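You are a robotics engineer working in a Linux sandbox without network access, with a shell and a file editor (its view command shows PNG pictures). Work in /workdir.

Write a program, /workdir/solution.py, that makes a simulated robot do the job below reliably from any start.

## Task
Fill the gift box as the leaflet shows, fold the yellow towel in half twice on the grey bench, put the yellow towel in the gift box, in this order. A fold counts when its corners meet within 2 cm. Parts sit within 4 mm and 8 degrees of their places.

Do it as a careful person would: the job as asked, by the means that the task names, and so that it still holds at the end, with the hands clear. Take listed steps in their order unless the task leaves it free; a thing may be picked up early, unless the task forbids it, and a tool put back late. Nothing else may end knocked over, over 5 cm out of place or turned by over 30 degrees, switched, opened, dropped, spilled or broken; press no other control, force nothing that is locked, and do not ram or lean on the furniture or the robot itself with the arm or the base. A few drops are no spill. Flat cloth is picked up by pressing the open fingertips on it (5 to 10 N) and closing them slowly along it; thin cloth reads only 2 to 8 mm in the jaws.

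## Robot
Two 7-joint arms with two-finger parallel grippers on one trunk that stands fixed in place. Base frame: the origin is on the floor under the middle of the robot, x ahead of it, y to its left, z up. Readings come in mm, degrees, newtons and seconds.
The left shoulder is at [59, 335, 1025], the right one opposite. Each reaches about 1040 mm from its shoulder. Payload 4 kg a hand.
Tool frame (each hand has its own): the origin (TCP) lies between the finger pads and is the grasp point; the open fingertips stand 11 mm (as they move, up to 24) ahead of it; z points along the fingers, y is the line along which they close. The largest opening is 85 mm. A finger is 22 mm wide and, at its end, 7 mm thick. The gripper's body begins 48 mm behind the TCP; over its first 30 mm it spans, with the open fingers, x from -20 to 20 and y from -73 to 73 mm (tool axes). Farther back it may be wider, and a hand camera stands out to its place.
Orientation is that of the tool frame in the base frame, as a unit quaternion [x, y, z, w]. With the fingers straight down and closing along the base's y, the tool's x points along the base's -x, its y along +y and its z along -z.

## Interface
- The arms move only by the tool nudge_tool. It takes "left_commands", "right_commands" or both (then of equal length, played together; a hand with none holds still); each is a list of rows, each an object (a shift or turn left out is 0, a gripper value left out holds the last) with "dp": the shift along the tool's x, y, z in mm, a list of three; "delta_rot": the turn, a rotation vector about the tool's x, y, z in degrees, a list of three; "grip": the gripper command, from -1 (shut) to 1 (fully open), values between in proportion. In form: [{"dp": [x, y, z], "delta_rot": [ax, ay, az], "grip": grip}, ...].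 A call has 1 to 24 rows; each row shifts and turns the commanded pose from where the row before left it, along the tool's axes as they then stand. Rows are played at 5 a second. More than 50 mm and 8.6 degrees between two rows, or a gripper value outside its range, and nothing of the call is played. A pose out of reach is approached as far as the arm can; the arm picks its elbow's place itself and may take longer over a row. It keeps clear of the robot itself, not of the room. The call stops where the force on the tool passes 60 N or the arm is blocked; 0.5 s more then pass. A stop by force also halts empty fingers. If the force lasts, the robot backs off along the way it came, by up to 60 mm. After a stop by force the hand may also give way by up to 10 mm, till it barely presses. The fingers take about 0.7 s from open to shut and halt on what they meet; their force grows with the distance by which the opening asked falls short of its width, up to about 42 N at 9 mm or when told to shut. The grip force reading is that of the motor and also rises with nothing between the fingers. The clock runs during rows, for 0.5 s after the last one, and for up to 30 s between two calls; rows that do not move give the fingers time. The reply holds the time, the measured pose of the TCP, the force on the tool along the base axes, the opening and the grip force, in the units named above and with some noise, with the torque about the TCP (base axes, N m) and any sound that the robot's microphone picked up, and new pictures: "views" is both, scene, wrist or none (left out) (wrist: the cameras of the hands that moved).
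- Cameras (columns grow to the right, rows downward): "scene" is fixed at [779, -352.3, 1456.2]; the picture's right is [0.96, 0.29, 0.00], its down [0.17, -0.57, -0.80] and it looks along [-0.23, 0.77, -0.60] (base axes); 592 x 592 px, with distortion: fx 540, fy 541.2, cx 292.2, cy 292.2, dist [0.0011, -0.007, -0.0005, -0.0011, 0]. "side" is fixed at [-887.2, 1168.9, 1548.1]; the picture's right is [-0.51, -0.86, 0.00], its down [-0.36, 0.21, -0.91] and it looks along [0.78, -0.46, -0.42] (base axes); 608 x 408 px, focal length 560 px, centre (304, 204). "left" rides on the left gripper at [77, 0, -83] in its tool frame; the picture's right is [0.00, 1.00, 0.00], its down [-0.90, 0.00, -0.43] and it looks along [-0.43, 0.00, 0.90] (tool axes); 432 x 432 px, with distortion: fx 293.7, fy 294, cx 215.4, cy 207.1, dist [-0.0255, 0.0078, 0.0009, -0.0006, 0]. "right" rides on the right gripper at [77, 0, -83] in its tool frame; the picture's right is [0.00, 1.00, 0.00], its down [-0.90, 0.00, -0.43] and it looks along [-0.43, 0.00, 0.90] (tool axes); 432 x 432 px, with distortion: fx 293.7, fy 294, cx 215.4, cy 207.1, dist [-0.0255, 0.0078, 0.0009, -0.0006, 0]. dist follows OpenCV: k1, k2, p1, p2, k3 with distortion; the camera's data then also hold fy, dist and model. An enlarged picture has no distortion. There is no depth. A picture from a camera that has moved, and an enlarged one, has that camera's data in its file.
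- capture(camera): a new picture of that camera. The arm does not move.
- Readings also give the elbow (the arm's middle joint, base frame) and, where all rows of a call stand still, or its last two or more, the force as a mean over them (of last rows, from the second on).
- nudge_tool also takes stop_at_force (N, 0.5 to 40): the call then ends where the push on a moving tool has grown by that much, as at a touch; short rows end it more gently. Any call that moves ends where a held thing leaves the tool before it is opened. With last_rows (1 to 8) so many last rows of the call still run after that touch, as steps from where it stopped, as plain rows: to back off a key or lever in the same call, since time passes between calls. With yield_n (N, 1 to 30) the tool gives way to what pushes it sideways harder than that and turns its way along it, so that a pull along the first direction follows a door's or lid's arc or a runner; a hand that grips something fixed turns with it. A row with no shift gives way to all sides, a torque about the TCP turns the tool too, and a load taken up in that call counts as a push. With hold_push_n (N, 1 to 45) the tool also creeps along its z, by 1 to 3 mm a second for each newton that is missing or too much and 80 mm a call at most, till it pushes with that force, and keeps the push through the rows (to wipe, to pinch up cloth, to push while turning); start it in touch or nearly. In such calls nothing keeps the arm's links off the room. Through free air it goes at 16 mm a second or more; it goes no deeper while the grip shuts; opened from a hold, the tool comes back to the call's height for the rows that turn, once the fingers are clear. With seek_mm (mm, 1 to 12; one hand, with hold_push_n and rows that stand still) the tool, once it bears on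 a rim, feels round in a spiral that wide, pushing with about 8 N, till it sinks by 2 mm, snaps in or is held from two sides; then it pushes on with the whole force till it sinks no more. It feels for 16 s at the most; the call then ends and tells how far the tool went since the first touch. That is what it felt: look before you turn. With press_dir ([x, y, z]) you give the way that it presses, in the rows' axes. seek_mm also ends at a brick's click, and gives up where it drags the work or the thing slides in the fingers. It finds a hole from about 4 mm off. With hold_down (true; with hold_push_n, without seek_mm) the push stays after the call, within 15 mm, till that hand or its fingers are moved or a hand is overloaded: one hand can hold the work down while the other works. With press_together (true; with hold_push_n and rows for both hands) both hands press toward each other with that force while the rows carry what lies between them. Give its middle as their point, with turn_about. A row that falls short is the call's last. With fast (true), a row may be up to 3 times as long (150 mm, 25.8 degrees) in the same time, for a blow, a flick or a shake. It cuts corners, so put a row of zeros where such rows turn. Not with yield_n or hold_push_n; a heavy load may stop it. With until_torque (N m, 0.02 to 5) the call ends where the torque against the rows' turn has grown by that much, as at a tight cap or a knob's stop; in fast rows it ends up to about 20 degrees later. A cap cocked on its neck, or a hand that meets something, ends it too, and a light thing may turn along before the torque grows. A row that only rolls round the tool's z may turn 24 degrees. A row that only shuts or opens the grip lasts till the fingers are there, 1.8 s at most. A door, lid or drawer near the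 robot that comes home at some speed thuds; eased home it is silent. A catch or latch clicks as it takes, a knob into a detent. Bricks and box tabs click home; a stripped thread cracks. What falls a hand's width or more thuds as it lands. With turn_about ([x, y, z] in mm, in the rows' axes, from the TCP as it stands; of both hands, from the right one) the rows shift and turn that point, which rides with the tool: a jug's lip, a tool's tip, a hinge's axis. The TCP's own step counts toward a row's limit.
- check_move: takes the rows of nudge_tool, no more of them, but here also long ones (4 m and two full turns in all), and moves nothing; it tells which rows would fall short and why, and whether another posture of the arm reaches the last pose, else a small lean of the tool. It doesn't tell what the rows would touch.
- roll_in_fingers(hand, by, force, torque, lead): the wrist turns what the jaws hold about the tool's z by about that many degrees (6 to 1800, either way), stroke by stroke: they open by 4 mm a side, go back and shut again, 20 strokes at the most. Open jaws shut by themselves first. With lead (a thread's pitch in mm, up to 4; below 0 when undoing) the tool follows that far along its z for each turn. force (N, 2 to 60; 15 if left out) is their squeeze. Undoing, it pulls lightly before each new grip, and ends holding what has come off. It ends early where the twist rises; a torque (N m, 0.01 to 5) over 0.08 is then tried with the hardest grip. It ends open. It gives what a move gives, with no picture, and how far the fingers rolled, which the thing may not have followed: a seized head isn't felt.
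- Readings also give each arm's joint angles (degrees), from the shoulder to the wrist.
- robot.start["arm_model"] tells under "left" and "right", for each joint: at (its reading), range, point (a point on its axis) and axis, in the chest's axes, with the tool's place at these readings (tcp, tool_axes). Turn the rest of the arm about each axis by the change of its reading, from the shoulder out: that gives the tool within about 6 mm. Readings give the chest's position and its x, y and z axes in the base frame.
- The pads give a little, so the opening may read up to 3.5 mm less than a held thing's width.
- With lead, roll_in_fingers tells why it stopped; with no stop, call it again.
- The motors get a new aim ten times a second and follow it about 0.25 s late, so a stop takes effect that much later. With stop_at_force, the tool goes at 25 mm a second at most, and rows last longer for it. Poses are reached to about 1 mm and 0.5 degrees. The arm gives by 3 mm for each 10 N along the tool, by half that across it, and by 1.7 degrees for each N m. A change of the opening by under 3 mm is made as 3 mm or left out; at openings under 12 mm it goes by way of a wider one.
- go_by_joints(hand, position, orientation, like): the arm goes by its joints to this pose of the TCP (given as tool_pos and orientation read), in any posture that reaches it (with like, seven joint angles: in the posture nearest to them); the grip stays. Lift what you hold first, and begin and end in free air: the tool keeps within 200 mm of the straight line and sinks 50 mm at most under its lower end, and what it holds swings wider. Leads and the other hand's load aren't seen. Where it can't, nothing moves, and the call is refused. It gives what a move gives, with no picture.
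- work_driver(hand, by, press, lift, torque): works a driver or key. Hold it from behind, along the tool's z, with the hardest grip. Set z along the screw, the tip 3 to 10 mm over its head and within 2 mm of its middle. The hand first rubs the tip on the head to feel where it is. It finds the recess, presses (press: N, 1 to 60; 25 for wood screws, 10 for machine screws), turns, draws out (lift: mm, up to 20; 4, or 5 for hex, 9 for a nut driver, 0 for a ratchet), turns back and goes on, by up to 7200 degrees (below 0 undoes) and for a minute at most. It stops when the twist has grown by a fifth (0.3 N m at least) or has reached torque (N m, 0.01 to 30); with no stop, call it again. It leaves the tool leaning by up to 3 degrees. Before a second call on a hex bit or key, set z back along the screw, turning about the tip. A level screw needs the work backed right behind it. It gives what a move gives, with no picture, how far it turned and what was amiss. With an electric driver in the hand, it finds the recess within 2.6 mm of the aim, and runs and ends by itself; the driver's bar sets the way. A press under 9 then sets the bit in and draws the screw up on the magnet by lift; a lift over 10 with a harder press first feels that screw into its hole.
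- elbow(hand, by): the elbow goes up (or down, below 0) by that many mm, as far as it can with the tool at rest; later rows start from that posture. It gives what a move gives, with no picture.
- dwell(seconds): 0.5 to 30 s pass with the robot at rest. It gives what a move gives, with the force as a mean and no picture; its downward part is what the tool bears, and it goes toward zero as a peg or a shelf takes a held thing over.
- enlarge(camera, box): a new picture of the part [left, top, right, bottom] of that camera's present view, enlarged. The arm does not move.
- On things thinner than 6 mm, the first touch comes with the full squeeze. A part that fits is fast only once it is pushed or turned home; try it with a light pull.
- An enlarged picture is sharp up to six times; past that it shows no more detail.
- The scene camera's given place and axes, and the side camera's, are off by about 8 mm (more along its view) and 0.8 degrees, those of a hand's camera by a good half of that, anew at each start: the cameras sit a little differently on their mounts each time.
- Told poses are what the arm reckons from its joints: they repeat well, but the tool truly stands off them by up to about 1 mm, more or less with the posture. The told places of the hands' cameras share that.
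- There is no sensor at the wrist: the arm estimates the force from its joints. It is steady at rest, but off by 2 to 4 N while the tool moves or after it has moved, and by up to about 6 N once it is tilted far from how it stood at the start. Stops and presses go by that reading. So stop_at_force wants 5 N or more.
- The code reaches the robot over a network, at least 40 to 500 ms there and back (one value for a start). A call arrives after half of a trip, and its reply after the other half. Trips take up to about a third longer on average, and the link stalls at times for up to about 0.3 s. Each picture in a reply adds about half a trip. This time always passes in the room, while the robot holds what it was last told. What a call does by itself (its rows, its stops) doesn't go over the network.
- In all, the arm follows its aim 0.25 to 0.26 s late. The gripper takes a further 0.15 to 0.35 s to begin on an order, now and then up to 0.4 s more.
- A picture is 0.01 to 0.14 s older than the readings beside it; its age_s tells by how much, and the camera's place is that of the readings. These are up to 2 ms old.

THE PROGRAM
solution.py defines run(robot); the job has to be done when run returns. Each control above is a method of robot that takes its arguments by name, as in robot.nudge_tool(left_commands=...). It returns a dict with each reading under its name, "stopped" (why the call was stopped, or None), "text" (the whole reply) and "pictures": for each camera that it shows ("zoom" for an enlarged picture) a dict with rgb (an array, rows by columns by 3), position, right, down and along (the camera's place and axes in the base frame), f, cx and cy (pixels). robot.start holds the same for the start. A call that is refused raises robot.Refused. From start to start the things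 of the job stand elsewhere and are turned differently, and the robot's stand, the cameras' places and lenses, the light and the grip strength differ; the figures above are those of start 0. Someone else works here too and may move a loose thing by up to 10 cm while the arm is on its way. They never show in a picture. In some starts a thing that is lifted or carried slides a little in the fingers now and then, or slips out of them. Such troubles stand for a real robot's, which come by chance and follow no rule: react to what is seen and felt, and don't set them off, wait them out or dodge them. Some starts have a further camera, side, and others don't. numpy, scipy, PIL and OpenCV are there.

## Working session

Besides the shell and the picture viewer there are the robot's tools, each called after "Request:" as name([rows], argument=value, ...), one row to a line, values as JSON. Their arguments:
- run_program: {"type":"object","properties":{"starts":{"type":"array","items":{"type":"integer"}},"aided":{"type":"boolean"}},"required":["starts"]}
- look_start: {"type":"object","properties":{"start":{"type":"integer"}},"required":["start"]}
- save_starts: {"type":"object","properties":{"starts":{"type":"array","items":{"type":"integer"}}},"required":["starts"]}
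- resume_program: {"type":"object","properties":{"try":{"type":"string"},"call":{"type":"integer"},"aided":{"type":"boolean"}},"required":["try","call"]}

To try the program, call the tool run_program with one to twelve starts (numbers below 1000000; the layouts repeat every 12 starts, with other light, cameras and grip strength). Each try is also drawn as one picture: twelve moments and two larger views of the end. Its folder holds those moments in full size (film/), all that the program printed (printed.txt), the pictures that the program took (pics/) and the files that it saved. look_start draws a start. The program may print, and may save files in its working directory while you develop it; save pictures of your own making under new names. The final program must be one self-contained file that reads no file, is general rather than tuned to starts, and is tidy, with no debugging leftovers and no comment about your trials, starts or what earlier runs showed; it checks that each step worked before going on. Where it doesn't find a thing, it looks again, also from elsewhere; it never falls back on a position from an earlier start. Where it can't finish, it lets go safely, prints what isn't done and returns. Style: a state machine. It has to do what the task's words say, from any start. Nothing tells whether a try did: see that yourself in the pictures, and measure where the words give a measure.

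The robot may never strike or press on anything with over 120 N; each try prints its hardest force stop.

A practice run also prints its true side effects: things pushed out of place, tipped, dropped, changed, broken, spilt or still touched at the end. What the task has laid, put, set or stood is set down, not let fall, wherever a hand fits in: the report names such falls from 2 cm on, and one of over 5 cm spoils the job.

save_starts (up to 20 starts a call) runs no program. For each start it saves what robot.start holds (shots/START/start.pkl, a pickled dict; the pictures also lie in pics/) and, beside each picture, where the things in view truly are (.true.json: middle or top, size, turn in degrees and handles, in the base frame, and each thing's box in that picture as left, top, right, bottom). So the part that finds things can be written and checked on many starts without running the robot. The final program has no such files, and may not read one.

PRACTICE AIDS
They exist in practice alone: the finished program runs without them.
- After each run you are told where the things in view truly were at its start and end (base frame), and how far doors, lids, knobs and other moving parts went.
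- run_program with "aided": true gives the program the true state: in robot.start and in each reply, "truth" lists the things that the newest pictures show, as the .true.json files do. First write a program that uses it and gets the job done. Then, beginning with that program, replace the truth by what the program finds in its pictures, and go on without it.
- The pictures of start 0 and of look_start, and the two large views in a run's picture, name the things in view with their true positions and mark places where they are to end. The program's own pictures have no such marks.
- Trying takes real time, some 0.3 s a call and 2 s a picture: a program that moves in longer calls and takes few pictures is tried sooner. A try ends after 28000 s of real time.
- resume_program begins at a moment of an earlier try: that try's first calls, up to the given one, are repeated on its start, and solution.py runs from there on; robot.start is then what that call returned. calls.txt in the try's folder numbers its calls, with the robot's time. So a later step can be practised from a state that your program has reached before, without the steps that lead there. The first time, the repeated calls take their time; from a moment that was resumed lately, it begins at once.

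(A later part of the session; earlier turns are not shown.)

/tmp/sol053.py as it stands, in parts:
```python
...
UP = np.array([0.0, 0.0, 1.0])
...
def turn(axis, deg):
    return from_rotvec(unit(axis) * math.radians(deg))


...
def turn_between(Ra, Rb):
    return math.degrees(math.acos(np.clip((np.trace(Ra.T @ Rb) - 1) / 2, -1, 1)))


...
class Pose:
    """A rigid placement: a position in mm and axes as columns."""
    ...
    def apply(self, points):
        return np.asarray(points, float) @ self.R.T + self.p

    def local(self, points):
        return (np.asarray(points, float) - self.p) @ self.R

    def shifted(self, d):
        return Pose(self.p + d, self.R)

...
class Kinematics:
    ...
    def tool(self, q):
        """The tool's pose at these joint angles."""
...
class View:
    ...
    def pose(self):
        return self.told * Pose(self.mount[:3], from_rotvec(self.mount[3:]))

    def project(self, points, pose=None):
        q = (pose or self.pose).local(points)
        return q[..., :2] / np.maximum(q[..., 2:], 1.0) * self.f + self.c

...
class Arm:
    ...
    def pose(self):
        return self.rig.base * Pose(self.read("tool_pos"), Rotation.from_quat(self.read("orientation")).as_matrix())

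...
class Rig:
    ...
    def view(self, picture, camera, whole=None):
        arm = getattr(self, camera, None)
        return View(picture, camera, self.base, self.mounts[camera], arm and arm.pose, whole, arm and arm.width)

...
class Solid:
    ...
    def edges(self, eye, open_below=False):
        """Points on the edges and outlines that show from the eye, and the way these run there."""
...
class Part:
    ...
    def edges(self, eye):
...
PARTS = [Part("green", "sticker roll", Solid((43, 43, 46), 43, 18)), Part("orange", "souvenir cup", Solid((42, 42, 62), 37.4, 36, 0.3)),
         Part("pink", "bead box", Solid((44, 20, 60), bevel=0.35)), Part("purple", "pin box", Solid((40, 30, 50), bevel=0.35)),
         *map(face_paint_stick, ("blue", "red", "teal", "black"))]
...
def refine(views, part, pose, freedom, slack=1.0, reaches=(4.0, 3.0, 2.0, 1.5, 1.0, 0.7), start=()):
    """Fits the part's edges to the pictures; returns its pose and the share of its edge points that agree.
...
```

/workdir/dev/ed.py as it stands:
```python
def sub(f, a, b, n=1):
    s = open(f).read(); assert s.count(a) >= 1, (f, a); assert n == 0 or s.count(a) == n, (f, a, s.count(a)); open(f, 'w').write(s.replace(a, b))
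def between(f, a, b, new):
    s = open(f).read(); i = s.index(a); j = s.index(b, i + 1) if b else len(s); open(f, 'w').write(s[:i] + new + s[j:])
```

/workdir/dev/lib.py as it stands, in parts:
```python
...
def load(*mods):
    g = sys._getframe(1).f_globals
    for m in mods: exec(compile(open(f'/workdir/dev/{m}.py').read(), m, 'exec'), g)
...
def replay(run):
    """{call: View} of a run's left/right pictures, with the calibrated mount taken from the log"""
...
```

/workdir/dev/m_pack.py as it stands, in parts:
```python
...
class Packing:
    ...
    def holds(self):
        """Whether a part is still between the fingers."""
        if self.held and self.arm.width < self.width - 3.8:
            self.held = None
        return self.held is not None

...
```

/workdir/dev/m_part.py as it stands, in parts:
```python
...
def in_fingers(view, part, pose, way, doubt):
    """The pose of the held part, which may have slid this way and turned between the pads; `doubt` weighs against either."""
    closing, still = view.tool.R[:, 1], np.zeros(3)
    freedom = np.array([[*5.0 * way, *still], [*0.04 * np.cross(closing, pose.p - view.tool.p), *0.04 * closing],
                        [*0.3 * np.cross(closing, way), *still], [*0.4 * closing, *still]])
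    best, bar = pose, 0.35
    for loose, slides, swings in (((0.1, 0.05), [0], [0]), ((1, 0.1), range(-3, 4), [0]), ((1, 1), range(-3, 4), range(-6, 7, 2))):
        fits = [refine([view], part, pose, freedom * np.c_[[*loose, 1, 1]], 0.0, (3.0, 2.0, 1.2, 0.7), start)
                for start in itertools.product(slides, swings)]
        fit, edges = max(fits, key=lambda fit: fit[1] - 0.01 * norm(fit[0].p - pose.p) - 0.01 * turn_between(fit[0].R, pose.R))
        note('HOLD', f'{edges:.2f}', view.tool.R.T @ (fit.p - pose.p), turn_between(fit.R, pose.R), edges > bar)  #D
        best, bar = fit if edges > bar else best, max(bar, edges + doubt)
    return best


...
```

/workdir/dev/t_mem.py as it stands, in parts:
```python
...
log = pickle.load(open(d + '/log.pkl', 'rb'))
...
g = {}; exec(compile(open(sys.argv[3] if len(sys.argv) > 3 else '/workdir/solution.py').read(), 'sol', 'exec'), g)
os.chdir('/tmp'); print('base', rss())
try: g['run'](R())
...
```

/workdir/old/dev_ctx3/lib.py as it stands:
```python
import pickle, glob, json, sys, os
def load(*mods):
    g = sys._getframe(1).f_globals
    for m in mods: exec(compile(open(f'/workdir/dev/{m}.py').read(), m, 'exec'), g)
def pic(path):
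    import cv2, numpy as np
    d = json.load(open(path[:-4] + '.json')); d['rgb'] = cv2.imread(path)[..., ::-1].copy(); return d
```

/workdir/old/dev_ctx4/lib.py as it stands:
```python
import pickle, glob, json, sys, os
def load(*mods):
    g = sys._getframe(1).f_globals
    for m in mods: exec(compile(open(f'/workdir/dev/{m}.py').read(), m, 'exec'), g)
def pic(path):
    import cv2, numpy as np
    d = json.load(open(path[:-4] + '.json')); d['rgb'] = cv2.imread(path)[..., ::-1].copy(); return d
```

```bash
cd /workdir/dev; cat t_v.py; grep "captu\|enlar" /workdir/runs/053_start210/log.txt | awk -F'[][ ]' '$2>=252 && $2<=525 {printf "%s%s ", $2, ($0 ~ /enlar/ ? "z" : "")}'
```

```text
from lib import *
load('m_geo','m_kin','m_rig','d_exp','m_col','m_out','m_box','m_part','m_hand'); from mont import mont
ims=[]
for a in sys.argv[3:]:
    run,ks=a.split(':'); V=replay(run)
    for k in ks.split(','):
        v=V[max(i for i in V if i<=int(k))]; im=v.rgb[...,::-1].copy(); cv2.putText(im,f'{run[-2:]}:{k}',(3,20),0,.7,(0,255,255),2); ims.append(im)
mont(ims,'/workdir/v/a.png',int(sys.argv[1]),int(sys.argv[2]))
252 255 256z 259 265 266z 269 274 275z 280 281z 286 287z 292 293z 298 299z 304 305z 310 311z 316 317z 322 323z 328 329z 334 335z 340 341z 346 347z 352 353z 357 360 361z 364 369 370z 375 376z 381 382z 387 388z 393 394z 399 400z 405 406z 411 412z 417 418z 423 424z 429 430z 435 436z 441 442z 448 451 454 455z 458 464 465z 468 474 477 478z 481 487 488z 491 497 500 501z 504 510 511z 514 520 523 
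```

```bash
cd /workdir/dev; grep "PART blue\|^\[82.*blue" /workdir/runs/053_start210/log.txt | cut -c1-150; python3 t_v.py 4 400 053_start210:256,265,266,269,275,299,357,370,442,448,451,523; cat /tmp/mem205.txt
```

```text
[82 120.9] blue [1.26, 0.24, 0.36, 0.36, 0.7, 1.24]
[82 120.9] PART blue 126.3 [-296.3, 332.7, 35.0] [-0.0, 0.0, 100.0] None
base 96
25 121 129 3.5 | 50 155 155 5.4 | 75 193 192 7.4 | Setback in take: the sticker roll is not where it was.
100 168 230 24.2 | 
```

View /workdir/v/a.png

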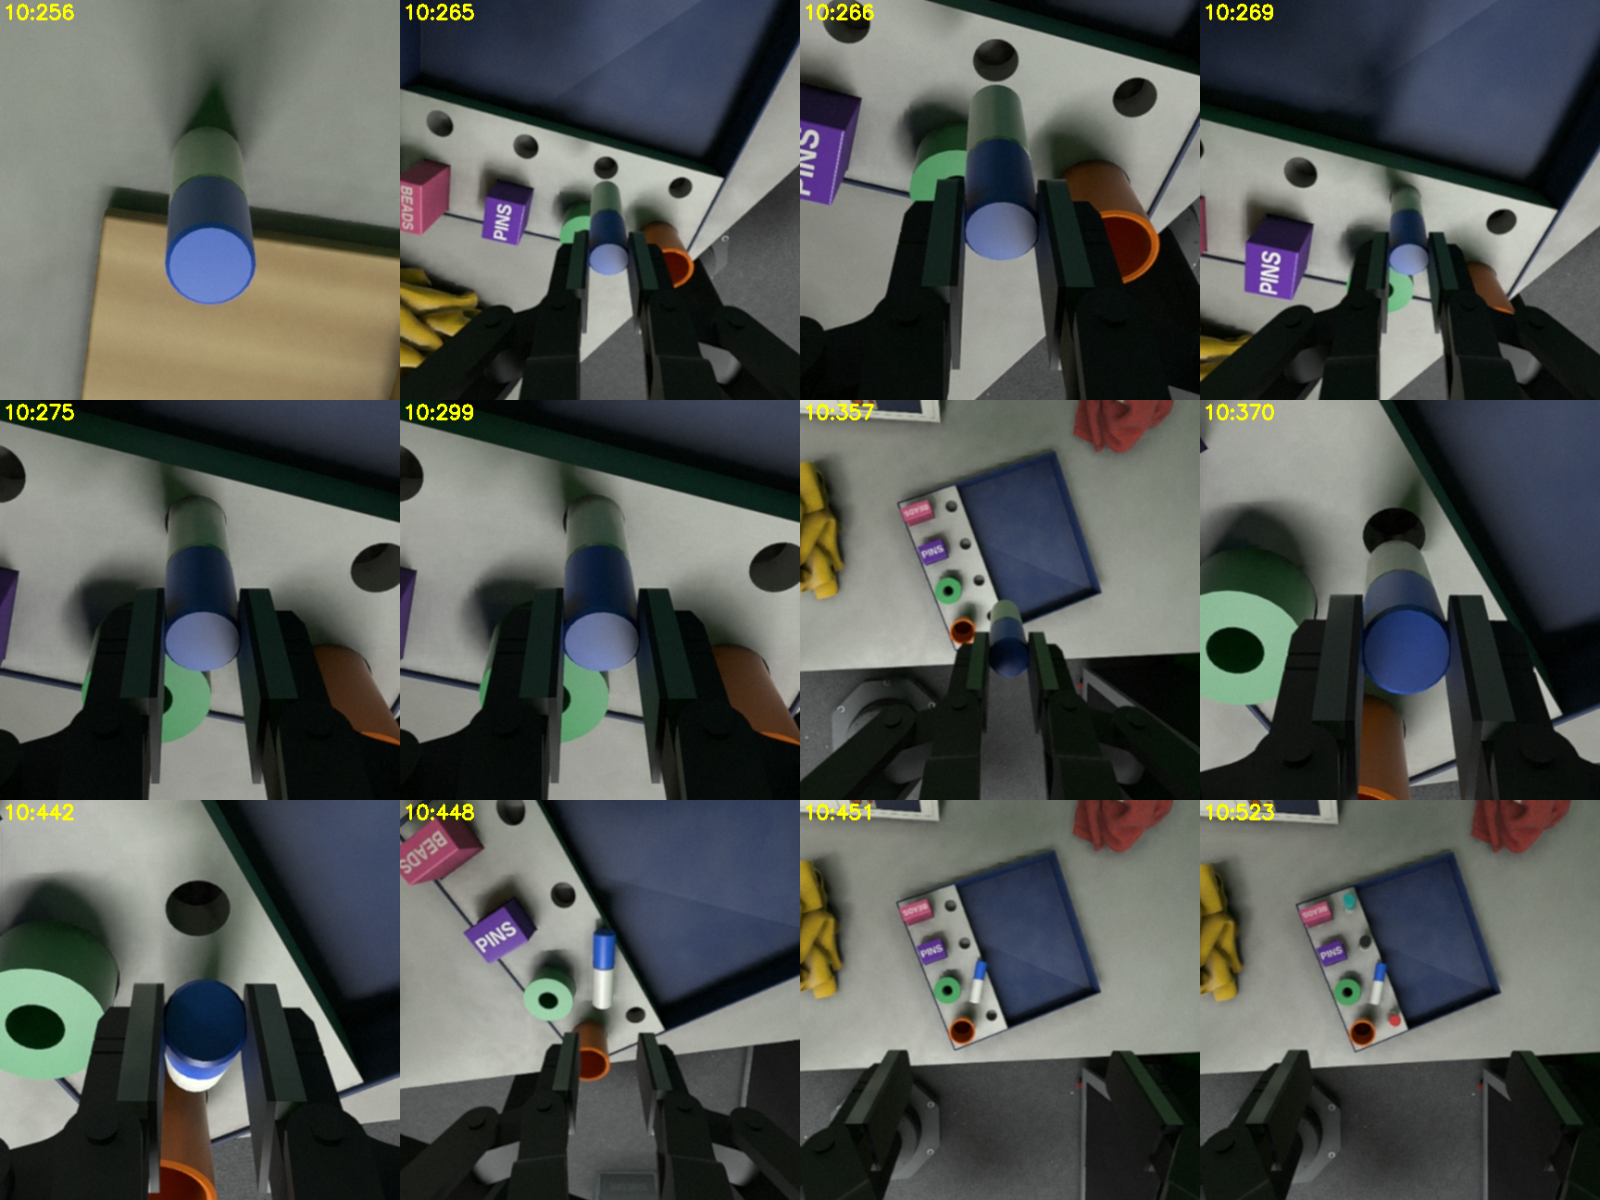

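```bash
cd /workdir/dev; cat /tmp/mem205.txt; echo; pkill -f t_mem.py; sed -e 's/^os.chdir/exec(open("t_hook.py").read()); os.chdir/' t_mem.py > t_rep.py; cat > t_hook.py <<'EOF'
_if = g['in_fingers']
def hook(view, part, pose, way, doubt):
    out.append((g['note'].__self__.n, part.colour, pose.p, pose.R, way, doubt, view.mount.copy()))
    pickle.dump(out, open(f'/tmp/hold_{run}.pkl', 'wb'))
    return _if(view, part, pose, way, doubt)
out = []; g['in_fingers'] = hook
EOF
(python3 t_rep.py 053_start210 376 > /tmp/rep210.txt 2>&1 &) ; python3 - <<'EOF'
import glob,re,collections
import numpy as np
S=collections.defaultdict(list)
for f in glob.glob('/workdir/runs/0[345]*/log.txt'):
    if int(f.split('/')[3][:3])<37: continue
    for l in open(f):
        m=re.search(r'^\[(\d+).*SITS (\w+) \[([\d.]+), ([\d.]+)\] (\[.*\]) ([\d.]+)',l)
        if m: S[m[2]].append((float(m[4])/max(float(m[3]),1e-3),float(m[3]),f.split('/')[3],m[1],m[5],m[6]))
for c,v in S.items():
    v.sort(); print(c,len(v),np.percentile([a[0] for a in v],[5,25,50]).round(2)); print('   ',[(round(a[0],2),a[1],a[2][:3]+':'+a[2][9:],a[3]) for a in v[:7]])
EOF
```

```text
base 96
25 121 129 3.5 | 50 155 155 5.4 | 75 193 192 7.4 | Setback in take: the sticker roll is not where it was.
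100 168 230 24.2 | 125 164 230 36.5 | 150 164 230 39.2 | 175 164 230 40.7 | 200 165 230 42.5 | 225 165 230 44.3 | 250 165 230 47.1 | 275 165 230 49.0 | 300 165 230 52.6 | 325 165 230 53.2 | 350 165 230 53.7 | 375 165 230 54.8 | 400 165 230 55.3 | 
green 115 [0.23 0.84 0.87]
    [(0.0, 0.06, '044:65', '102'), (0.0, 0.06, '049:110', '104'), (0.0, 0.06, '049:113', '105'), (0.0, 0.06, '051:122', '133'), (0.0, 0.06, '051:125', '104'), (0.0, 0.06, '053:209', '104'), (0.33, 0.54, '044:62', '104')]
orange 114 [0.68 0.74 0.78]
    [(0.62, 0.76, '044:64', '126'), (0.66, 0.96, '053:202', '271'), (0.67, 0.96, '047:82', '342'), (0.68, 0.96, '047:82', '460'), (0.68, 0.96, '049:118', '312'), (0.68, 0.96, '051:130', '321'), (0.68, 0.95, '051:130', '438')]
pink 113 [0.58 0.86 0.88]
    [(0.41, 0.9, '049:108', '150'), (0.47, 0.88, '051:130', '165'), (0.47, 0.89, '053:202', '150'), (0.5, 0.86, '047:72', '151'), (0.53, 0.88, '044:64', '439'), (0.56, 0.88, '051:120', '178'), (0.59, 0.91, '044:60', '150')]
purple 113 [0.8  0.92 0.95]
    [(0.56, 0.9, '047:72', '212'), (0.72, 0.88, '051:127', '204'), (0.75, 0.85, '053:207', '173'), (0.77, 1.0, '051:125', '173'), (0.78, 0.81, '049:111', '179'), (0.79, 1.0, '049:113', '194'), (0.8, 0.96, '044:65', '171')]
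blue 113 [0.89 0.94 0.96]
    [(0.16, 1.0, '053:210', '448'), (0.42, 0.97, '053:210', '523'), (0.44, 0.97, '053:210', '451'), (0.83, 0.98, '051:129', '256'), (0.86, 0.98, '049:116', '406'), (0.89, 0.97, '049:117', '276'), (0.9, 0.96, '044:69', '251')]
red 112 [0.68 0.85 0.89]
    [(0.65, 0.91, '049:116', '483'), (0.65, 0.89, '053:210', '474'), (0.66, 0.93, '049:114', '256'), (0.66, 0.93, '053:205', '245'), (0.67, 0.94, '047:80', '249'), (0.67, 0.98, '049:109', '222'), (0.68, 0.91, '051:121', '280')]
teal 112 [0.83 0.88 0.92]
    [(0.8, 0.95, '044:64', '439'), (0.81, 0.94, '051:122', '297'), (0.81, 0.96, '051:124', '549'), (0.82, 0.96, '049:112', '409'), (0.82, 0.97, '051:129', '447'), (0.83, 0.95, '049:112', '284'), (0.83, 0.96, '049:117', '355')]
black 111 [0.   0.   0.07]
    [(0.0, 0.0, '049:111', '312'), (0.0, 0.0, '049:111', '426'), (0.0, 0.01, '044:60', '312'), (0.0, 0.01, '047:72', '307'), (0.0, 0.03, '049:115', '288'), (0.0, 0.04, '047:78', '266'), (0.0, 0.05, '047:80', '368')]
```

```bash
cd /workdir/dev; python3 - <<'EOF'
import glob,re,collections
import numpy as np
H=[];N=collections.Counter(); low=[]
for f in sorted(glob.glob('/workdir/runs/0[345]*/log.txt')):
    if int(f.split('/')[3][:3])<37: continue
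    ins=[];holds=[];name=None
    for l in open(f):
        if ' TAKE ' in l: name=l.split()[3]; ins=[]; holds=[]
        m=re.search(r'HOLD ([\d.]+) (\[.*\]) ([\d.]+) (\w+)',l)
        if m: holds.append((float(m[1]),m[2],m[3],m[4],l.split()[0]))
        m=re.search(r' IN \(.*?\) \[.*?, .*?, ([-\d.]+)\]',l)
        if m: ins.append(float(m[1]))
        if ' SITS ' in l and ins:
            H.append(ins[-1]); N[len(ins)]+=1
            if len(ins)>2 or ins[-1]>5: print(f.split('/')[3],name,ins[:14],[h[0] for h in holds[:9]])
            if holds[0][0]<0.3: low.append((f.split('/')[3][:3]+':'+f.split('/')[3][9:],name,holds[0][4],len(ins),[(h[0],h[1].replace(' ',''),h[2],h[3][0]) for h in holds[:3]]))
            ins=[]
print(np.percentile(H,[0,5,50,95,99,100]),sorted(N.items()))
for l in low: print(*l[:4],l[4][0][0],*l[4][1:])
EOF
cat /tmp/rep210.txt
```

```text
044_start60 red [18.0, 20.9, 20.9, 0.8] [0.29, 0.52, 0.59, 0.42, 0.54, 0.64, 0.25, 0.41, 0.62]
044_start64 purple [21.4, 20.2, 20.0, 20.3, 0.1] [0.35, 0.36, 0.46, 0.34, 0.43, 0.53, 0.2, 0.56, 0.74]
044_start64 teal [19.8, 20.3, 0.2] [0.26, 0.28, 0.28, 0.26, 0.28, 0.27, 0.31, 0.32, 0.32]
044_start65 red [19.9, 19.8, 19.8, 20.0, 20.6, 19.3, 19.9, 20.6, 20.3, 19.6, 19.7, 20.6, 0.4] [0.26, 0.33, 0.55, 0.63, 0.51, 0.6, 0.46, 0.53, 0.6]
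044_start69 pink [20.7, 19.8, 1.8] [0.04, 0.23, 0.67, 0.72, 0.71, 0.72, 0.63, 0.62, 0.66]
044_start69 red [18.8, 20.4, 20.0, 20.3, 19.6, 20.4, 19.4, 20.7, 19.7, 20.5, 19.5, 20.0, 0.3] [0.43, 0.43, 0.53, 0.38, 0.45, 0.7, 0.53, 0.68, 0.55]
047_start73 orange [16.1, 16.2, 0.8] [0.44, 0.42, 0.47, 0.44, 0.51, 0.46, 0.5, 0.47, 0.5]
047_start82 orange [20.0, 19.4, 20.1, 20.0, 20.0, 20.4, 19.5, 20.6, 19.6, 20.3, 19.6, 20.4, 2.6] [0.31, 0.38, 0.55, 0.54, 0.49, 0.66, 0.48, 0.51, 0.56]
049_start111 blue [18.8, 20.4, 20.2, 18.9, 1.2] [0.12, 0.28, 0.31, 0.2, 0.35, 0.41, 0.36, 0.34, 0.38]
049_start113 purple [18.1, 19.9, 22.6, 0.2] [0.61, 0.72, 0.88, 0.35, 0.3, 0.36, 0.32, 0.34, 0.42]
049_start113 red [19.5, 19.7, 20.1, 20.2, 20.4, 20.3, 0.1] [0.35, 0.37, 0.73, 0.4, 0.55, 0.6, 0.54, 0.67, 0.57]
049_start114 purple [5.4] [0.53, 0.55, 0.66]
049_start115 pink [18.2, 20.4, 20.6, 0.4] [0.09, 0.36, 0.63, 0.4, 0.8, 0.85, 0.85, 0.83, 0.92]
049_start116 green [21.0, 19.9, 20.6, 20.1, 19.8, 0.8] [0.05, 0.21, 0.27, 0.06, 0.23, 0.29, 0.06, 0.17, 0.2]
049_start116 pink [19.5, 20.0, 19.7, 20.1, 19.8, 19.4, 21.2, 21.6, 17.8, 20.1, 17.3, 20.1, 18.0, 21.7] [0.32, 0.38, 0.56, 0.5, 0.5, 0.57, 0.58, 0.58, 0.6]
049_start116 purple [11.1] [0.23, 0.53, 0.57]
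049_start116 red [20.0, 20.0, 19.7, 19.9, 20.2, 19.6, 20.4, 19.6, 20.5, 0.5] [0.09, 0.15, 0.22, 0.12, 0.12, 0.19, 0.14, 0.21, 0.23]
049_start118 orange [20.3, 19.4, 19.9, 20.8, 20.5, 19.3, 1.4] [0.44, 0.43, 0.63, 0.61, 0.62, 0.71, 0.61, 0.7, 0.71]
051_start120 red [20.3, 21.5, 21.7, 0.2] [0.35, 0.38, 0.4, 0.47, 0.49, 0.51, 0.49, 0.49, 0.63]
051_start121 green [18.2, 20.0, 21.3, 19.7, -0.1] [0.86, 0.86, 0.88, 0.43, 0.44, 0.58, 0.28, 0.33, 0.55]
051_start128 pink [5.3] [0.69, 0.6, 0.74]
051_start128 purple [20.3, 20.7, 2.3] [0.37, 0.38, 0.85, 0.41, 0.41, 0.5, 0.36, 0.41, 0.62]
051_start130 orange [21.8, 15.9, 0.6] [0.28, 0.38, 0.41, 0.14, 0.66, 0.7, 0.69, 0.65, 0.71]
051_start130 red [19.9, 19.8, 20.0, 20.0, 20.0, 20.5, 0.2] [0.45, 0.48, 0.64, 0.45, 0.47, 0.69, 0.5, 0.53, 0.64]
053_start210 green [19.6, 20.6, 20.3, 0.4] [0.75, 0.79, 0.83, 0.7, 0.74, 0.75, 0.77, 0.81, 0.84]
053_start210 blue [24.0, 20.0, 19.9, 19.9, 20.2, 19.9, 20.1, 25.1, 16.9, 19.4, 16.4, 21.9, 13.5, 21.8] [0.06, 0.22, 0.31, 0.08, 0.27, 0.27, 0.15, 0.21, 0.25]
[-7.3   -1.32   0.2    1.42   4.472 12.4  ] [(1, 303), (2, 11), (3, 5), (4, 5), (5, 3), (6, 1), (7, 3), (10, 1), (13, 3), (24, 1), (28, 1)]
044:60 blue [207 2 0.11 (0.21, '[-0.1,0.1,-10.6]', '0.0', 'F') (0.42, '[-1.4,0.1,-9.7]', '3.0', 'T')
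044:60 red [236 4 0.29 (0.52, '[1.0,0.1,1.0]', '0.0', 'T') (0.59, '[0.3,0.1,-0.1]', '0.6', 'F')
044:60 teal [277 1 0.22 (0.32, '[0.1,0.0,0.7]', '0.1', 'F') (0.49, '[0.4,0.3,0.2]', '0.8', 'T')
044:62 blue [191 1 0.25 (0.37, '[0.3,-0.2,0.7]', '0.0', 'T') (0.44, '[0.7,-0.3,-0.8]', '1.9', 'F')
044:62 red [218 1 0.24 (0.31, '[-1.5,-0.1,0.4]', '0.0', 'F') (0.35, '[-0.4,-0.2,-0.2]', '0.8', 'F')
044:62 teal [355 1 0.28 (0.41, '[-3.7,-0.1,0.9]', '0.0', 'T') (0.51, '[-2.0,-0.1,0.1]', '1.1', 'F')
044:64 blue [346 1 0.28 (0.33, '[0.0,0.3,-0.3]', '0.0', 'F') (0.4, '[0.2,0.3,-0.4]', '0.4', 'F')
044:64 red [369 1 0.27 (0.45, '[0.1,0.5,0.5]', '0.0', 'T') (0.43, '[-0.1,0.5,0.6]', '0.4', 'F')
044:64 teal [392 3 0.26 (0.28, '[-0.4,0.1,0.1]', '0.0', 'F') (0.28, '[-0.4,0.1,-0.1]', '0.4', 'F')
044:65 blue [186 1 0.29 (0.34, '[0.5,-0.2,1.0]', '0.0', 'F') (0.54, '[0.4,-0.3,-0.3]', '0.9', 'T')
044:65 red [209 13 0.26 (0.33, '[-1.4,-0.0,2.9]', '0.1', 'F') (0.55, '[-3.1,-0.1,1.1]', '4.3', 'T')
044:65 teal [304 1 0.18 (0.5, '[0.4,-0.3,1.3]', '0.0', 'T') (0.58, '[0.5,-0.2,-0.3]', '1.0', 'F')
044:65 black [327 1 0.29 (0.39, '[-0.5,-0.2,2.5]', '0.1', 'F') (0.43, '[-0.5,-0.1,2.5]', '0.3', 'F')
044:69 orange [119 1 0.27 (0.36, '[-1.0,0.0,0.7]', '0.0', 'F') (0.5, '[0.1,0.1,0.6]', '2.1', 'T')
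044:69 pink [147 3 0.04 (0.23, '[-3.5,-0.0,0.9]', '0.0', 'F') (0.67, '[-2.2,-0.0,3.5]', '7.5', 'T')
044:69 blue [242 1 0.28 (0.52, '[-0.5,0.0,2.3]', '0.1', 'T') (0.6, '[-0.5,0.1,2.4]', '0.3', 'F')
047:72 blue [226 1 0.17 (0.26, '[0.1,0.3,0.6]', '0.0', 'F') (0.45, '[0.3,0.3,0.4]', '0.7', 'T')
047:72 teal [272 1 0.17 (0.3, '[0.0,0.2,1.5]', '0.0', 'F') (0.44, '[0.3,0.3,-0.2]', '0.8', 'T')
047:78 blue [187 1 0.28 (0.31, '[0.1,0.0,0.6]', '0.0', 'F') (0.4, '[0.3,0.1,0.1]', '0.6', 'F')
047:78 red [210 1 0.22 (0.24, '[0.1,0.1,0.8]', '0.0', 'F') (0.58, '[0.4,0.4,0.6]', '0.9', 'T')
047:78 black [257 1 0.26 (0.43, '[0.3,0.2,0.9]', '0.0', 'T') (0.53, '[0.4,0.2,-0.3]', '0.9', 'F')
047:80 orange [114 1 0.25 (0.35, '[0.0,0.1,-2.2]', '0.0', 'F') (0.52, '[0.5,0.2,-2.5]', '1.5', 'T')
047:80 blue [217 1 0.28 (0.38, '[0.1,0.0,-0.4]', '0.1', 'F') (0.55, '[0.3,0.1,-0.5]', '0.7', 'T')
047:80 teal [263 1 0.2 (0.43, '[0.7,0.2,2.2]', '0.1', 'T') (0.6, '[0.8,0.3,0.6]', '1.2', 'T')
047:81 teal [280 1 0.16 (0.49, '[0.1,-0.1,2.0]', '0.0', 'T') (0.47, '[0.2,-0.1,1.9]', '0.3', 'F')
049:108 teal [252 1 0.18 (0.24, '[0.1,0.0,0.4]', '0.1', 'F') (0.5, '[0.4,0.3,0.1]', '0.9', 'T')
049:108 black [275 1 0.25 (0.35, '[0.0,0.2,1.7]', '0.0', 'F') (0.39, '[0.2,0.2,0.5]', '0.5', 'F')
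049:109 green [92 1 0.08 (0.83, '[0.0,0.7,3.6]', '0.1', 'T') (0.82, '[0.1,0.7,3.6]', '0.4', 'F')
049:109 red [213 1 0.19 (0.44, '[0.0,0.4,1.3]', '0.0', 'T') (0.47, '[0.1,0.4,1.1]', '0.2', 'F')
049:110 blue [248 2 0.08 (0.27, '[1.7,0.0,-0.4]', '0.0', 'F') (0.53, '[1.6,0.0,-0.7]', '2.0', 'T')
049:110 teal [300 1 0.22 (0.62, '[0.1,-0.0,2.2]', '0.0', 'T') (0.62, '[0.4,0.1,0.6]', '0.9', 'F')
049:111 orange [117 2 0.28 (0.44, '[0.1,0.5,-1.1]', '0.0', 'T') (0.52, '[0.3,0.6,-0.9]', '0.7', 'F')
049:111 purple [170 1 0.29 (0.31, '[0.0,0.3,-1.0]', '0.0', 'F') (0.5, '[0.6,0.2,-1.5]', '1.4', 'T')
049:111 blue [193 5 0.12 (0.28, '[0.0,0.3,1.9]', '0.0', 'F') (0.31, '[0.5,0.5,0.2]', '1.1', 'F')
049:111 teal [265 2 0.16 (0.21, '[0.0,0.2,0.8]', '0.0', 'F') (0.26, '[0.5,0.3,0.6]', '1.0', 'F')
049:111 black [294 2 0.14 (0.21, '[0.0,0.1,0.3]', '0.0', 'F') (0.33, '[0.4,0.4,-0.3]', '0.9', 'F')
049:112 teal [249 1 0.28 (0.44, '[-1.0,0.2,0.3]', '0.0', 'T') (0.46, '[-1.0,0.2,0.3]', '0.2', 'F')
049:113 pink [144 1 0.1 (0.63, '[-4.0,0.0,6.6]', '0.0', 'T') (0.6, '[-3.6,0.0,6.7]', '0.9', 'F')
049:114 blue [224 1 0.26 (0.34, '[0.1,-0.0,0.4]', '0.1', 'F') (0.48, '[0.3,0.1,0.0]', '0.7', 'T')
049:114 red [247 1 0.22 (0.29, '[0.1,0.2,0.5]', '0.0', 'F') (0.58, '[0.4,0.3,0.2]', '0.9', 'T')
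049:115 pink [142 4 0.09 (0.36, '[1.0,0.4,1.7]', '0.0', 'T') (0.63, '[1.1,0.3,4.2]', '2.6', 'T')
049:115 purple [184 1 0.19 (0.61, '[0.0,0.6,4.3]', '0.1', 'T') (0.81, '[0.4,0.5,4.1]', '0.9', 'T')
049:115 blue [207 1 0.04 (0.46, '[1.3,0.4,4.6]', '0.0', 'T') (0.49, '[1.3,0.4,4.5]', '0.2', 'F')
049:115 red [230 1 0.18 (0.33, '[-0.5,0.2,2.1]', '0.0', 'F') (0.39, '[1.9,0.1,0.4]', '3.7', 'F')
049:115 teal [253 1 0.2 (0.23, '[0.0,0.1,0.2]', '0.0', 'F') (0.46, '[0.5,0.3,0.0]', '1.1', 'T')
049:115 black [276 1 0.16 (0.27, '[0.1,0.2,-0.6]', '0.1', 'F') (0.5, '[0.3,0.4,-0.9]', '0.7', 'T')
049:116 green [92 6 0.05 (0.21, '[-0.0,0.9,3.9]', '0.0', 'F') (0.27, '[0.3,1.1,3.7]', '0.6', 'F')
049:116 orange [145 1 0.14 (0.21, '[-0.0,0.2,-0.1]', '0.0', 'F') (0.28, '[0.1,0.5,1.1]', '0.3', 'F')
049:116 purple [374 1 0.23 (0.53, '[4.4,0.1,-4.1]', '0.0', 'T') (0.57, '[4.5,0.1,-3.7]', '1.0', 'F')
049:116 blue [397 1 0.08 (0.17, '[0.0,0.2,1.6]', '0.0', 'F') (0.16, '[0.1,0.2,1.6]', '0.2', 'F')
049:116 red [420 10 0.09 (0.15, '[0.0,0.2,1.5]', '0.0', 'F') (0.22, '[-0.4,0.2,1.4]', '0.8', 'F')
049:116 teal [498 1 0.06 (0.22, '[0.3,0.3,1.0]', '0.0', 'F') (0.23, '[-0.1,0.4,1.4]', '0.8', 'F')
049:116 black [522 1 0.08 (0.17, '[0.0,0.2,1.0]', '0.0', 'F') (0.18, '[-0.1,0.3,1.4]', '0.2', 'F')
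049:117 blue [267 1 0.18 (0.53, '[-0.6,0.1,2.8]', '0.1', 'T') (0.6, '[-0.6,0.1,2.9]', '0.3', 'F')
049:117 teal [314 2 0.11 (0.44, '[0.1,-0.1,5.9]', '0.1', 'T') (0.47, '[0.3,-0.0,5.8]', '0.5', 'F')
049:117 black [343 1 0.16 (0.41, '[0.4,0.0,1.2]', '0.0', 'T') (0.62, '[0.6,0.1,-0.9]', '1.6', 'T')
049:118 teal [277 1 0.22 (0.2, '[0.1,0.2,0.9]', '0.0', 'F') (0.59, '[0.5,0.3,0.7]', '1.1', 'T')
049:119 red [229 1 0.19 (0.55, '[0.1,-0.2,1.6]', '0.0', 'T') (0.53, '[-0.5,-0.3,4.3]', '1.2', 'F')
051:121 blue [248 1 0.25 (0.38, '[0.1,0.1,0.1]', '0.1', 'T') (0.5, '[0.3,0.2,0.0]', '0.6', 'T')
051:121 red [271 1 0.16 (0.42, '[0.1,-0.0,2.1]', '0.1', 'T') (0.61, '[0.3,0.1,1.9]', '0.7', 'T')
051:122 blue [242 1 0.17 (0.51, '[0.5,-0.1,1.5]', '0.1', 'T') (0.55, '[0.6,0.0,1.4]', '0.5', 'F')
051:122 teal [288 1 0.26 (0.6, '[0.1,-0.1,1.8]', '0.0', 'T') (0.58, '[0.4,-0.1,0.0]', '0.9', 'F')
051:123 teal [233 1 0.28 (0.39, '[0.1,-0.0,2.7]', '0.0', 'F') (0.58, '[0.5,-0.0,1.1]', '1.1', 'T')
051:123 black [256 1 0.27 (0.4, '[0.1,0.1,0.9]', '0.1', 'T') (0.56, '[0.3,0.1,0.7]', '0.7', 'T')
051:124 black [393 1 0.19 (0.38, '[0.1,0.0,1.5]', '0.0', 'T') (0.6, '[0.4,0.1,-0.0]', '1.0', 'T')
051:125 teal [237 1 0.27 (0.31, '[0.3,0.1,1.0]', '0.0', 'F') (0.55, '[0.4,0.1,-0.2]', '0.9', 'T')
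051:125 black [262 1 0.16 (0.49, '[-0.7,-0.1,3.0]', '0.1', 'T') (0.52, '[-0.7,-0.1,3.1]', '0.2', 'F')
051:126 black [288 1 0.16 (0.44, '[0.0,-0.1,1.5]', '0.0', 'T') (0.58, '[0.0,-0.1,1.6]', '0.0', 'T')
051:127 blue [218 1 0.1 (0.23, '[0.8,-0.1,2.6]', '0.0', 'F') (0.56, '[1.2,0.2,1.1]', '1.8', 'T')
051:127 red [242 1 0.21 (0.46, '[-1.5,0.1,5.8]', '0.0', 'T') (0.52, '[0.3,0.2,1.1]', '1.1', 'F')
051:127 teal [265 1 0.24 (0.36, '[0.1,0.0,1.8]', '0.1', 'T') (0.54, '[0.4,0.1,0.3]', '1.0', 'T')
051:128 blue [231 1 0.16 (0.34, '[0.1,0.0,6.8]', '0.0', 'F') (0.48, '[0.3,0.1,6.7]', '0.5', 'T')
051:129 blue [241 2 0.07 (0.49, '[-0.7,-0.1,3.1]', '0.1', 'T') (0.54, '[-0.7,-0.1,3.3]', '0.5', 'F')
051:130 orange [121 3 0.28 (0.38, '[2.6,-0.1,-2.5]', '0.0', 'F') (0.41, '[3.1,-0.0,-2.8]', '0.5', 'F')
051:131 red [227 1 0.18 (0.44, '[0.1,-0.0,0.1]', '0.1', 'T') (0.59, '[0.3,-0.0,-0.3]', '0.7', 'T')
051:131 teal [250 1 0.25 (0.39, '[0.6,-0.1,1.1]', '0.0', 'T') (0.57, '[0.5,-0.2,-1.0]', '1.7', 'T')
053:202 blue [189 1 0.11 (0.44, '[0.4,-0.0,1.3]', '0.1', 'T') (0.56, '[0.7,-0.0,-0.3]', '1.4', 'F')
053:202 red [213 1 0.29 (0.42, '[0.5,-0.1,0.9]', '0.0', 'T') (0.54, '[0.2,-0.1,0.9]', '0.5', 'T')
053:202 teal [236 1 0.29 (0.25, '[0.0,0.1,0.4]', '0.0', 'F') (0.58, '[0.4,0.1,0.1]', '0.9', 'T')
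053:202 black [259 1 0.27 (0.41, '[-0.1,-0.0,-0.5]', '0.0', 'T') (0.46, '[-0.1,-0.1,0.5]', '0.6', 'F')
053:207 blue [187 1 0.21 (0.24, '[0.0,-0.1,0.3]', '0.0', 'F') (0.54, '[0.8,0.1,0.1]', '1.7', 'T')
053:208 teal [275 1 0.11 (0.51, '[-1.6,0.2,0.3]', '0.0', 'T') (0.53, '[0.3,0.2,-0.5]', '1.0', 'F')
053:208 black [298 1 0.27 (0.29, '[0.1,-0.0,0.7]', '0.1', 'F') (0.6, '[0.4,0.2,0.5]', '0.8', 'T')
053:209 blue [188 1 0.24 (0.31, '[-0.1,0.0,-0.4]', '0.0', 'F') (0.58, '[0.2,-0.0,-0.7]', '1.0', 'T')
053:209 teal [234 1 0.21 (0.5, '[0.6,-0.3,2.2]', '0.0', 'T') (0.53, '[0.7,-0.3,0.8]', '1.0', 'F')
053:210 orange [195 1 0.23 (0.28, '[2.2,-0.0,-0.5]', '0.1', 'F') (0.48, '[-0.9,-0.2,0.8]', '2.5', 'T')
053:210 blue [266 28 0.06 (0.22, '[-0.0,-0.0,-6.2]', '0.0', 'F') (0.31, '[-2.3,-0.0,-4.5]', '4.8', 'F')
053:210 red [465 1 0.24 (0.31, '[0.1,-0.1,2.9]', '0.0', 'F') (0.56, '[0.4,-0.1,1.4]', '1.0', 'T')
053:211 blue [189 1 0.22 (0.42, '[0.2,0.1,0.3]', '0.1', 'T') (0.59, '[0.4,0.1,-0.2]', '0.9', 'T')
053:211 red [213 1 0.23 (0.42, '[-0.6,0.2,3.0]', '0.1', 'T') (0.47, '[-0.5,0.2,2.9]', '0.4', 'F')
053:211 teal [236 1 0.21 (0.28, '[0.1,-0.0,0.6]', '0.1', 'F') (0.53, '[0.4,0.1,0.3]', '0.9', 'T')
base 97
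25 118 131 3.5 | 50 148 157 5.5 | 75 193 192 7.3 | 
```

```bash
cd /workdir/dev; sleep 25; cat /tmp/rep210.txt; cat > t_hold.py <<'EOF'
from lib import *
load('m_geo','m_kin','m_rig','d_exp','m_col','m_out','m_box','m_part','m_hand'); from mont import mont
def note(*a): pass
run='053_start210'; V=replay(run); H=pickle.load(open(f'/tmp/hold_{run}.pkl','rb')); ims=[]
for n,c,p,R,way,doubt,m in H:
    if n not in (266,275,287,299): continue
    v=V[n]; v.mount[:]=m; part=[q for q in PARTS if q.colour==c][0]; pose=Pose(p,R)
    closing, still = v.tool.R[:, 1], np.zeros(3); x=np.cross(closing,UP); res=[]
    for dz in np.arange(-10,10.1,2):
      for dx in np.arange(-6,6.1,2):
        for sw in np.arange(-15,15.1,3):
            P=pose.shifted(dz*UP+dx*x); P=Pose(v.tool.p+turn(closing,sw)@(P.p-v.tool.p),turn(closing,sw)@P.R)
            fr=np.array([[*1.0*UP,*still],[*0.02*np.cross(closing,P.p-v.tool.p),*0.02*closing],[*1.0*x,*still],[*0.4*closing,*still]])
            if (dz+dx)%4: continue
            f,e=refine([v],part,P,fr,0.0,(2.0,1.2,0.7)); res.append((e,f))
    res.sort(key=lambda r:-r[0])
    print(n,[(round(e,2),(np.array([x,closing,UP])@(f.apply([0,0,-35])-pose.apply([0,0,-35]))).round(1).tolist(),round(turn_between(f.R,pose.R),1)) for e,f in res[:5]])
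    im=cv2.resize(v.rgb[...,::-1],None,fx=2,fy=2,interpolation=cv2.INTER_CUBIC)
    for P,col in ((pose,(0,0,255)),(res[0][1],(0,255,255))):
        for q in v.project(P.apply(part.edges(P.local(v.pose.p))[0])): cv2.circle(im,tuple((2*q+.5).round().astype(int)),2,col,-1)
    ims.append(im[100:700,200:650])
cv2.imwrite('/workdir/v/a.png',np.hstack(ims))
EOF
time python3 t_hold.py
```

```text
base 97
25 118 131 3.5 | 50 148 157 5.5 | 75 193 192 7.3 | 100 144 229 24.3 | 125 144 229 27.1 | Setback in take: the souvenir cup is not where it was.
150 178 229 31.8 | Setback in put_in: the souvenir cup slipped from the fingers.
175 175 229 33.4 | 200 147 229 40.4 | 225 145 229 42.2 | 250 145 229 43.8 | 275 145 229 45.8 | 300 145 229 50.0 | 325 145 229 53.9 | 350 145 229 57.5 | Setback in put_in: the blue face paint stick does not go into its pocket.
375 145 229 61.3 | peak 229 cpu 62.097328923
266 [(0.41, [3.7, -0.0, 8.8], 6.7), (0.4, [7.0, 0.0, 4.5], 6.7), (0.39, [8.4, 0.0, 4.6], 8.5), (0.38, [5.4, 0.0, 9.7], 9.1), (0.34, [9.7, 0.0, 2.5], 8.2)]
275 [(0.39, [1.6, 0.1, 4.7], 3.1), (0.37, [-0.5, 0.0, 7.3], 3.6), (0.35, [0.9, -0.0, 8.9], 0.1), (0.35, [1.3, 0.1, 4.9], 3.4), (0.34, [-0.8, 0.0, 5.1], 6.0)]
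287 [(0.39, [2.4, -0.0, 11.0], 3.1), (0.37, [1.4, 0.1, 5.1], 3.5), (0.37, [2.8, 0.1, 6.7], 0.0), (0.37, [4.8, 0.0, 10.9], 6.0), (0.33, [0.1, 0.0, 7.2], 3.2)]
299 [(0.4, [1.8, 0.1, 4.8], 3.0), (0.4, [-0.2, -0.0, 7.4], 3.5), (0.36, [1.6, 0.1, 4.9], 3.2), (0.36, [7.8, 0.1, 6.5], 5.6), (0.35, [5.2, 0.1, 10.8], 6.4)]
real	0m18.442s
user	0m18.754s
sys	0m0.516s
```

View /workdir/v/a.png

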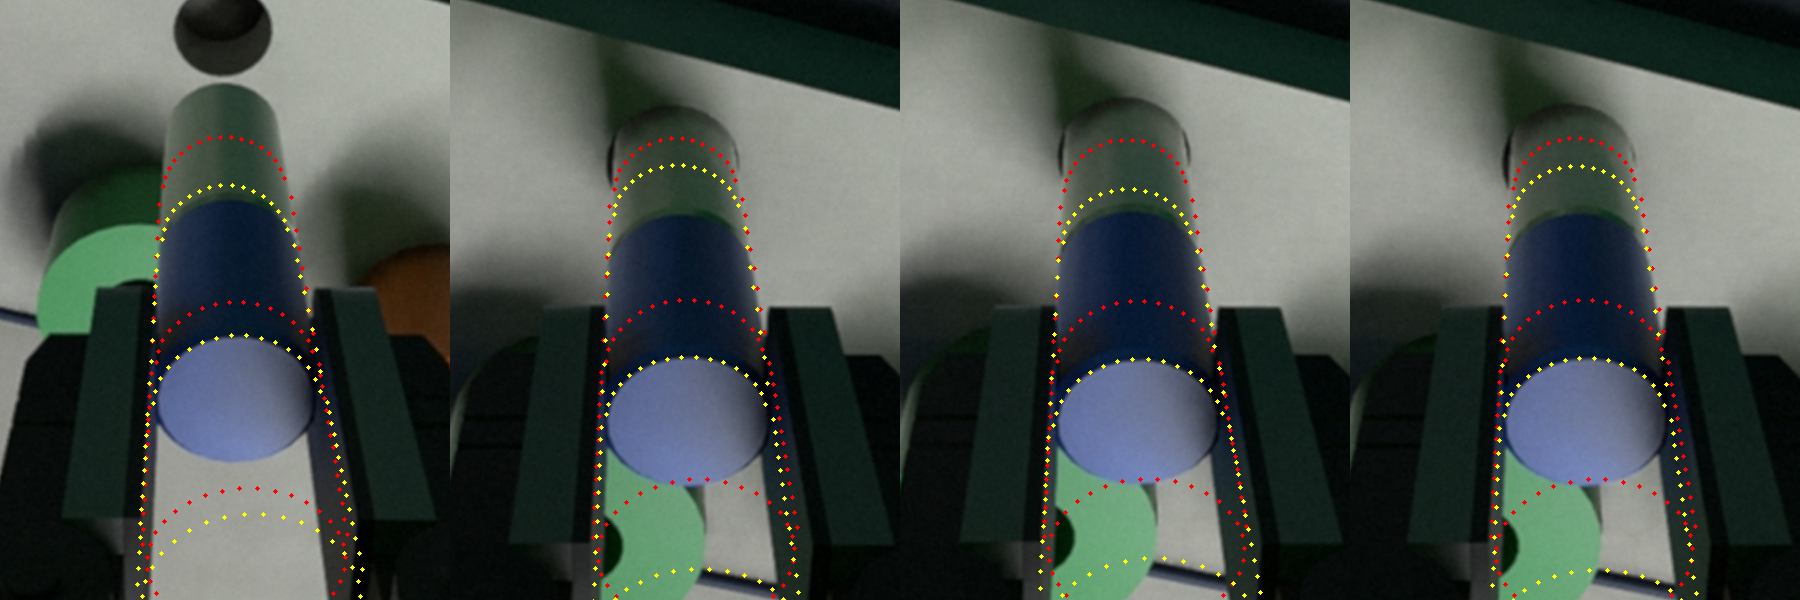

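```bash
cd /workdir/dev; python3 - <<'EOF'
from ed import *
sub('m_part.py', """    for loose, slides, swings in (((0.1, 0.05), [0], [0]), ((1, 0.1), range(-3, 4), [0]), ((1, 1), range(-3, 4), range(-6, 7, 2))):
""", """    far = range(-6 if way[2] > 0.9 else -3, 4)
    for loose, slides, swings in (((0.1, 0.05), [0], [0]), ((1, 0.1), far, [0]), ((1, 1), far, range(-6, 7, 2))):
""")
EOF
cat > t_hold.py <<'EOF'
from lib import *
load('m_geo','m_kin','m_rig','d_exp','m_col','m_out','m_box','m_part','m_hand'); from mont import mont
def note(*a): print('  ',*[np.round(x,1) if not isinstance(x,str) else x for x in a[1:]],end='')
run='053_start210'; V=replay(run); H=pickle.load(open(f'/tmp/hold_{run}.pkl','rb')); ims=[]
for n,c,p,R,way,doubt,m in H:
    if n > 266: continue
    v=V[n]; v.mount[:]=m; part=[q for q in PARTS if q.colour==c][0]; pose=Pose(p,R)
    print(n,c,way,end=''); f=in_fingers(v,part,pose,way,doubt); print()
im=cv2.resize(v.rgb[...,::-1],None,fx=2,fy=2,interpolation=cv2.INTER_CUBIC)
for P,col in ((f,(0,255,255)),):
    for q in v.project(P.apply(part.edges(P.local(v.pose.p))[0])): cv2.circle(im,tuple((2*q+.5).round().astype(int)),2,col,-1)
cv2.imwrite('/workdir/v/a.png',im[100:700,200:650])
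EOF
time python3 t_hold.py
```

```text
96 green [0. 0. 1.]Traceback (most recent call last):
  File "/workdir/dev/t_hold.py", line 8, in <module>
    print(n,c,way,end=''); f=in_fingers(v,part,pose,way,doubt); print()
                             ~~~~~~~~~~^^^^^^^^^^^^^^^^^^^^^^^
  File "m_part", line 317, in in_fingers
  File "/workdir/dev/t_hold.py", line 3, in note
    def note(*a): print('  ',*[np.round(x,1) if not isinstance(x,str) else x for x in a[1:]],end='')
                               ~~~~~~~~^^^^^
    return _wrapfunc(a, 'round', decimals=decimals, out=out)
    return _wrapit(obj, method, *args, **kwds)
    result = getattr(arr, method)(*args, **kwds)
numpy._core._exceptions._UFuncOutputCastingError: Cannot cast ufunc 'multiply' output from dtype('float64') to dtype('bool') with casting rule 'same_kind'

real	0m3.128s
user	0m3.517s
sys	0m0.424s
```

View /workdir/v/a.png

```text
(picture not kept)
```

```bash
cd /workdir/dev; sed -i 's/if not isinstance(x,str) else x/if not isinstance(x,(str,bool,np.bool_)) else x/' t_hold.py; cat >> t_hold.py <<'EOF'
closing, still = v.tool.R[:, 1], np.zeros(3); v=V[266]; n,c,p,R,way,doubt,m=[h for h in H if h[0]==266][0]; pose=Pose(p,R); part=PARTS[4]; closing=v.tool.R[:,1]
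freedom = np.array([[*5.0 * way, *still], [*0.04 * np.cross(closing, pose.p - v.tool.p), *0.04 * closing], [*0.3 * np.cross(closing, way), *still], [*0.4 * closing, *still]])
for loose,sw in (((1,.1),[0]),((1,1),range(-6,7,2))):
    fits=[refine([v],part,pose,freedom*np.c_[[*loose,1,1]],0.0,(3.,2.,1.2,.7),s) for s in itertools.product(range(-7,4),sw)]
    print([(round(e,2),(v.tool.R.T@(f.p-pose.p)).round(1).tolist(),round(turn_between(f.R,pose.R),1)) for f,e in sorted(fits,key=lambda f:-f[1])[:6]])
EOF
time python3 t_hold.py
```

```text
96 green [0. 0. 1.]   0.73 [-0.  -0.1  0.1] 0.0 True   0.78 [-0.  -0.1  0.2] 0.0 False   0.83 [-0.2 -0.1  0.2] 0.4 False
105 green [ 0.98587143 -0.16742806  0.        ]   0.70 [0.2 0.1 0.2] 0.0 True   0.74 [0.2 0.1 0.2] 0.0 True   0.75 [0.1 0.  0.2] 0.4 False
111 green [ 0.98579011 -0.1679459   0.        ]   0.77 [-0.5 -0.  -0. ] 0.0 True   0.81 [-0.9 -0.   0.3] 0.0 True   0.84 [-0.9 -0.   0.3] 0.1 False
117 green [ 0.98587143 -0.16742806  0.        ]   0.75 [-0.2  0.  -0.2] 0.0 True   0.79 [-0.3  0.  -0.1] 0.0 False   0.79 [-0.5  0.   0. ] 0.3 False
195 orange [0. 0. 1.]   0.25 [-0.   0.1  0. ] 0.0 False   0.28 [ 2.2 -0.  -0.5] 0.1 False   0.47 [-0.9 -0.1  0.8] 2.5 True
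220 pink [0. 0. 1.]   0.75 [-0.2 -0.2 -0.4] 0.0 True   0.71 [-0.1 -0.2 -0.8] 0.0 False   0.77 [-0.1 -0.2 -0.7] 0.1 False
243 purple [0. 0. 1.]   0.78 [-0.1 -0.2  0.1] 0.0 True   0.76 [-0.1 -0.2  0.1] 0.0 False   0.73 [-0.1 -0.2  0.1] 0.1 False
266 blue [0. 0. 1.]   0.06 [ 0. -0.  0.] 0.0 False   0.22 [-0.  -0.  -6.2] 0.0 False   0.31 [-2.3 -0.  -4.5] 4.8 False
[(0.35, [0.2, -0.1, 22.1], 0.0), (0.34, [0.2, -0.1, 22.3], 0.0), (0.28, [0.2, -0.1, 22.0], 0.0), (0.28, [0.2, -0.1, 21.9], 0.0), (0.27, [0.2, 0.0, 18.5], 0.1), (0.22, [-0.0, -0.0, -6.2], 0.0)]
[(0.41, [0.5, -0.2, 22.2], 0.8), (0.39, [0.5, -0.2, 22.1], 0.8), (0.38, [-0.4, -0.1, 22.2], 1.3), (0.37, [0.6, -0.2, 22.2], 0.9), (0.37, [0.5, -0.1, 22.2], 0.7), (0.37, [-0.4, -0.0, 22.2], 1.3)]
real	0m9.132s
user	0m9.492s
sys	0m0.448s
```

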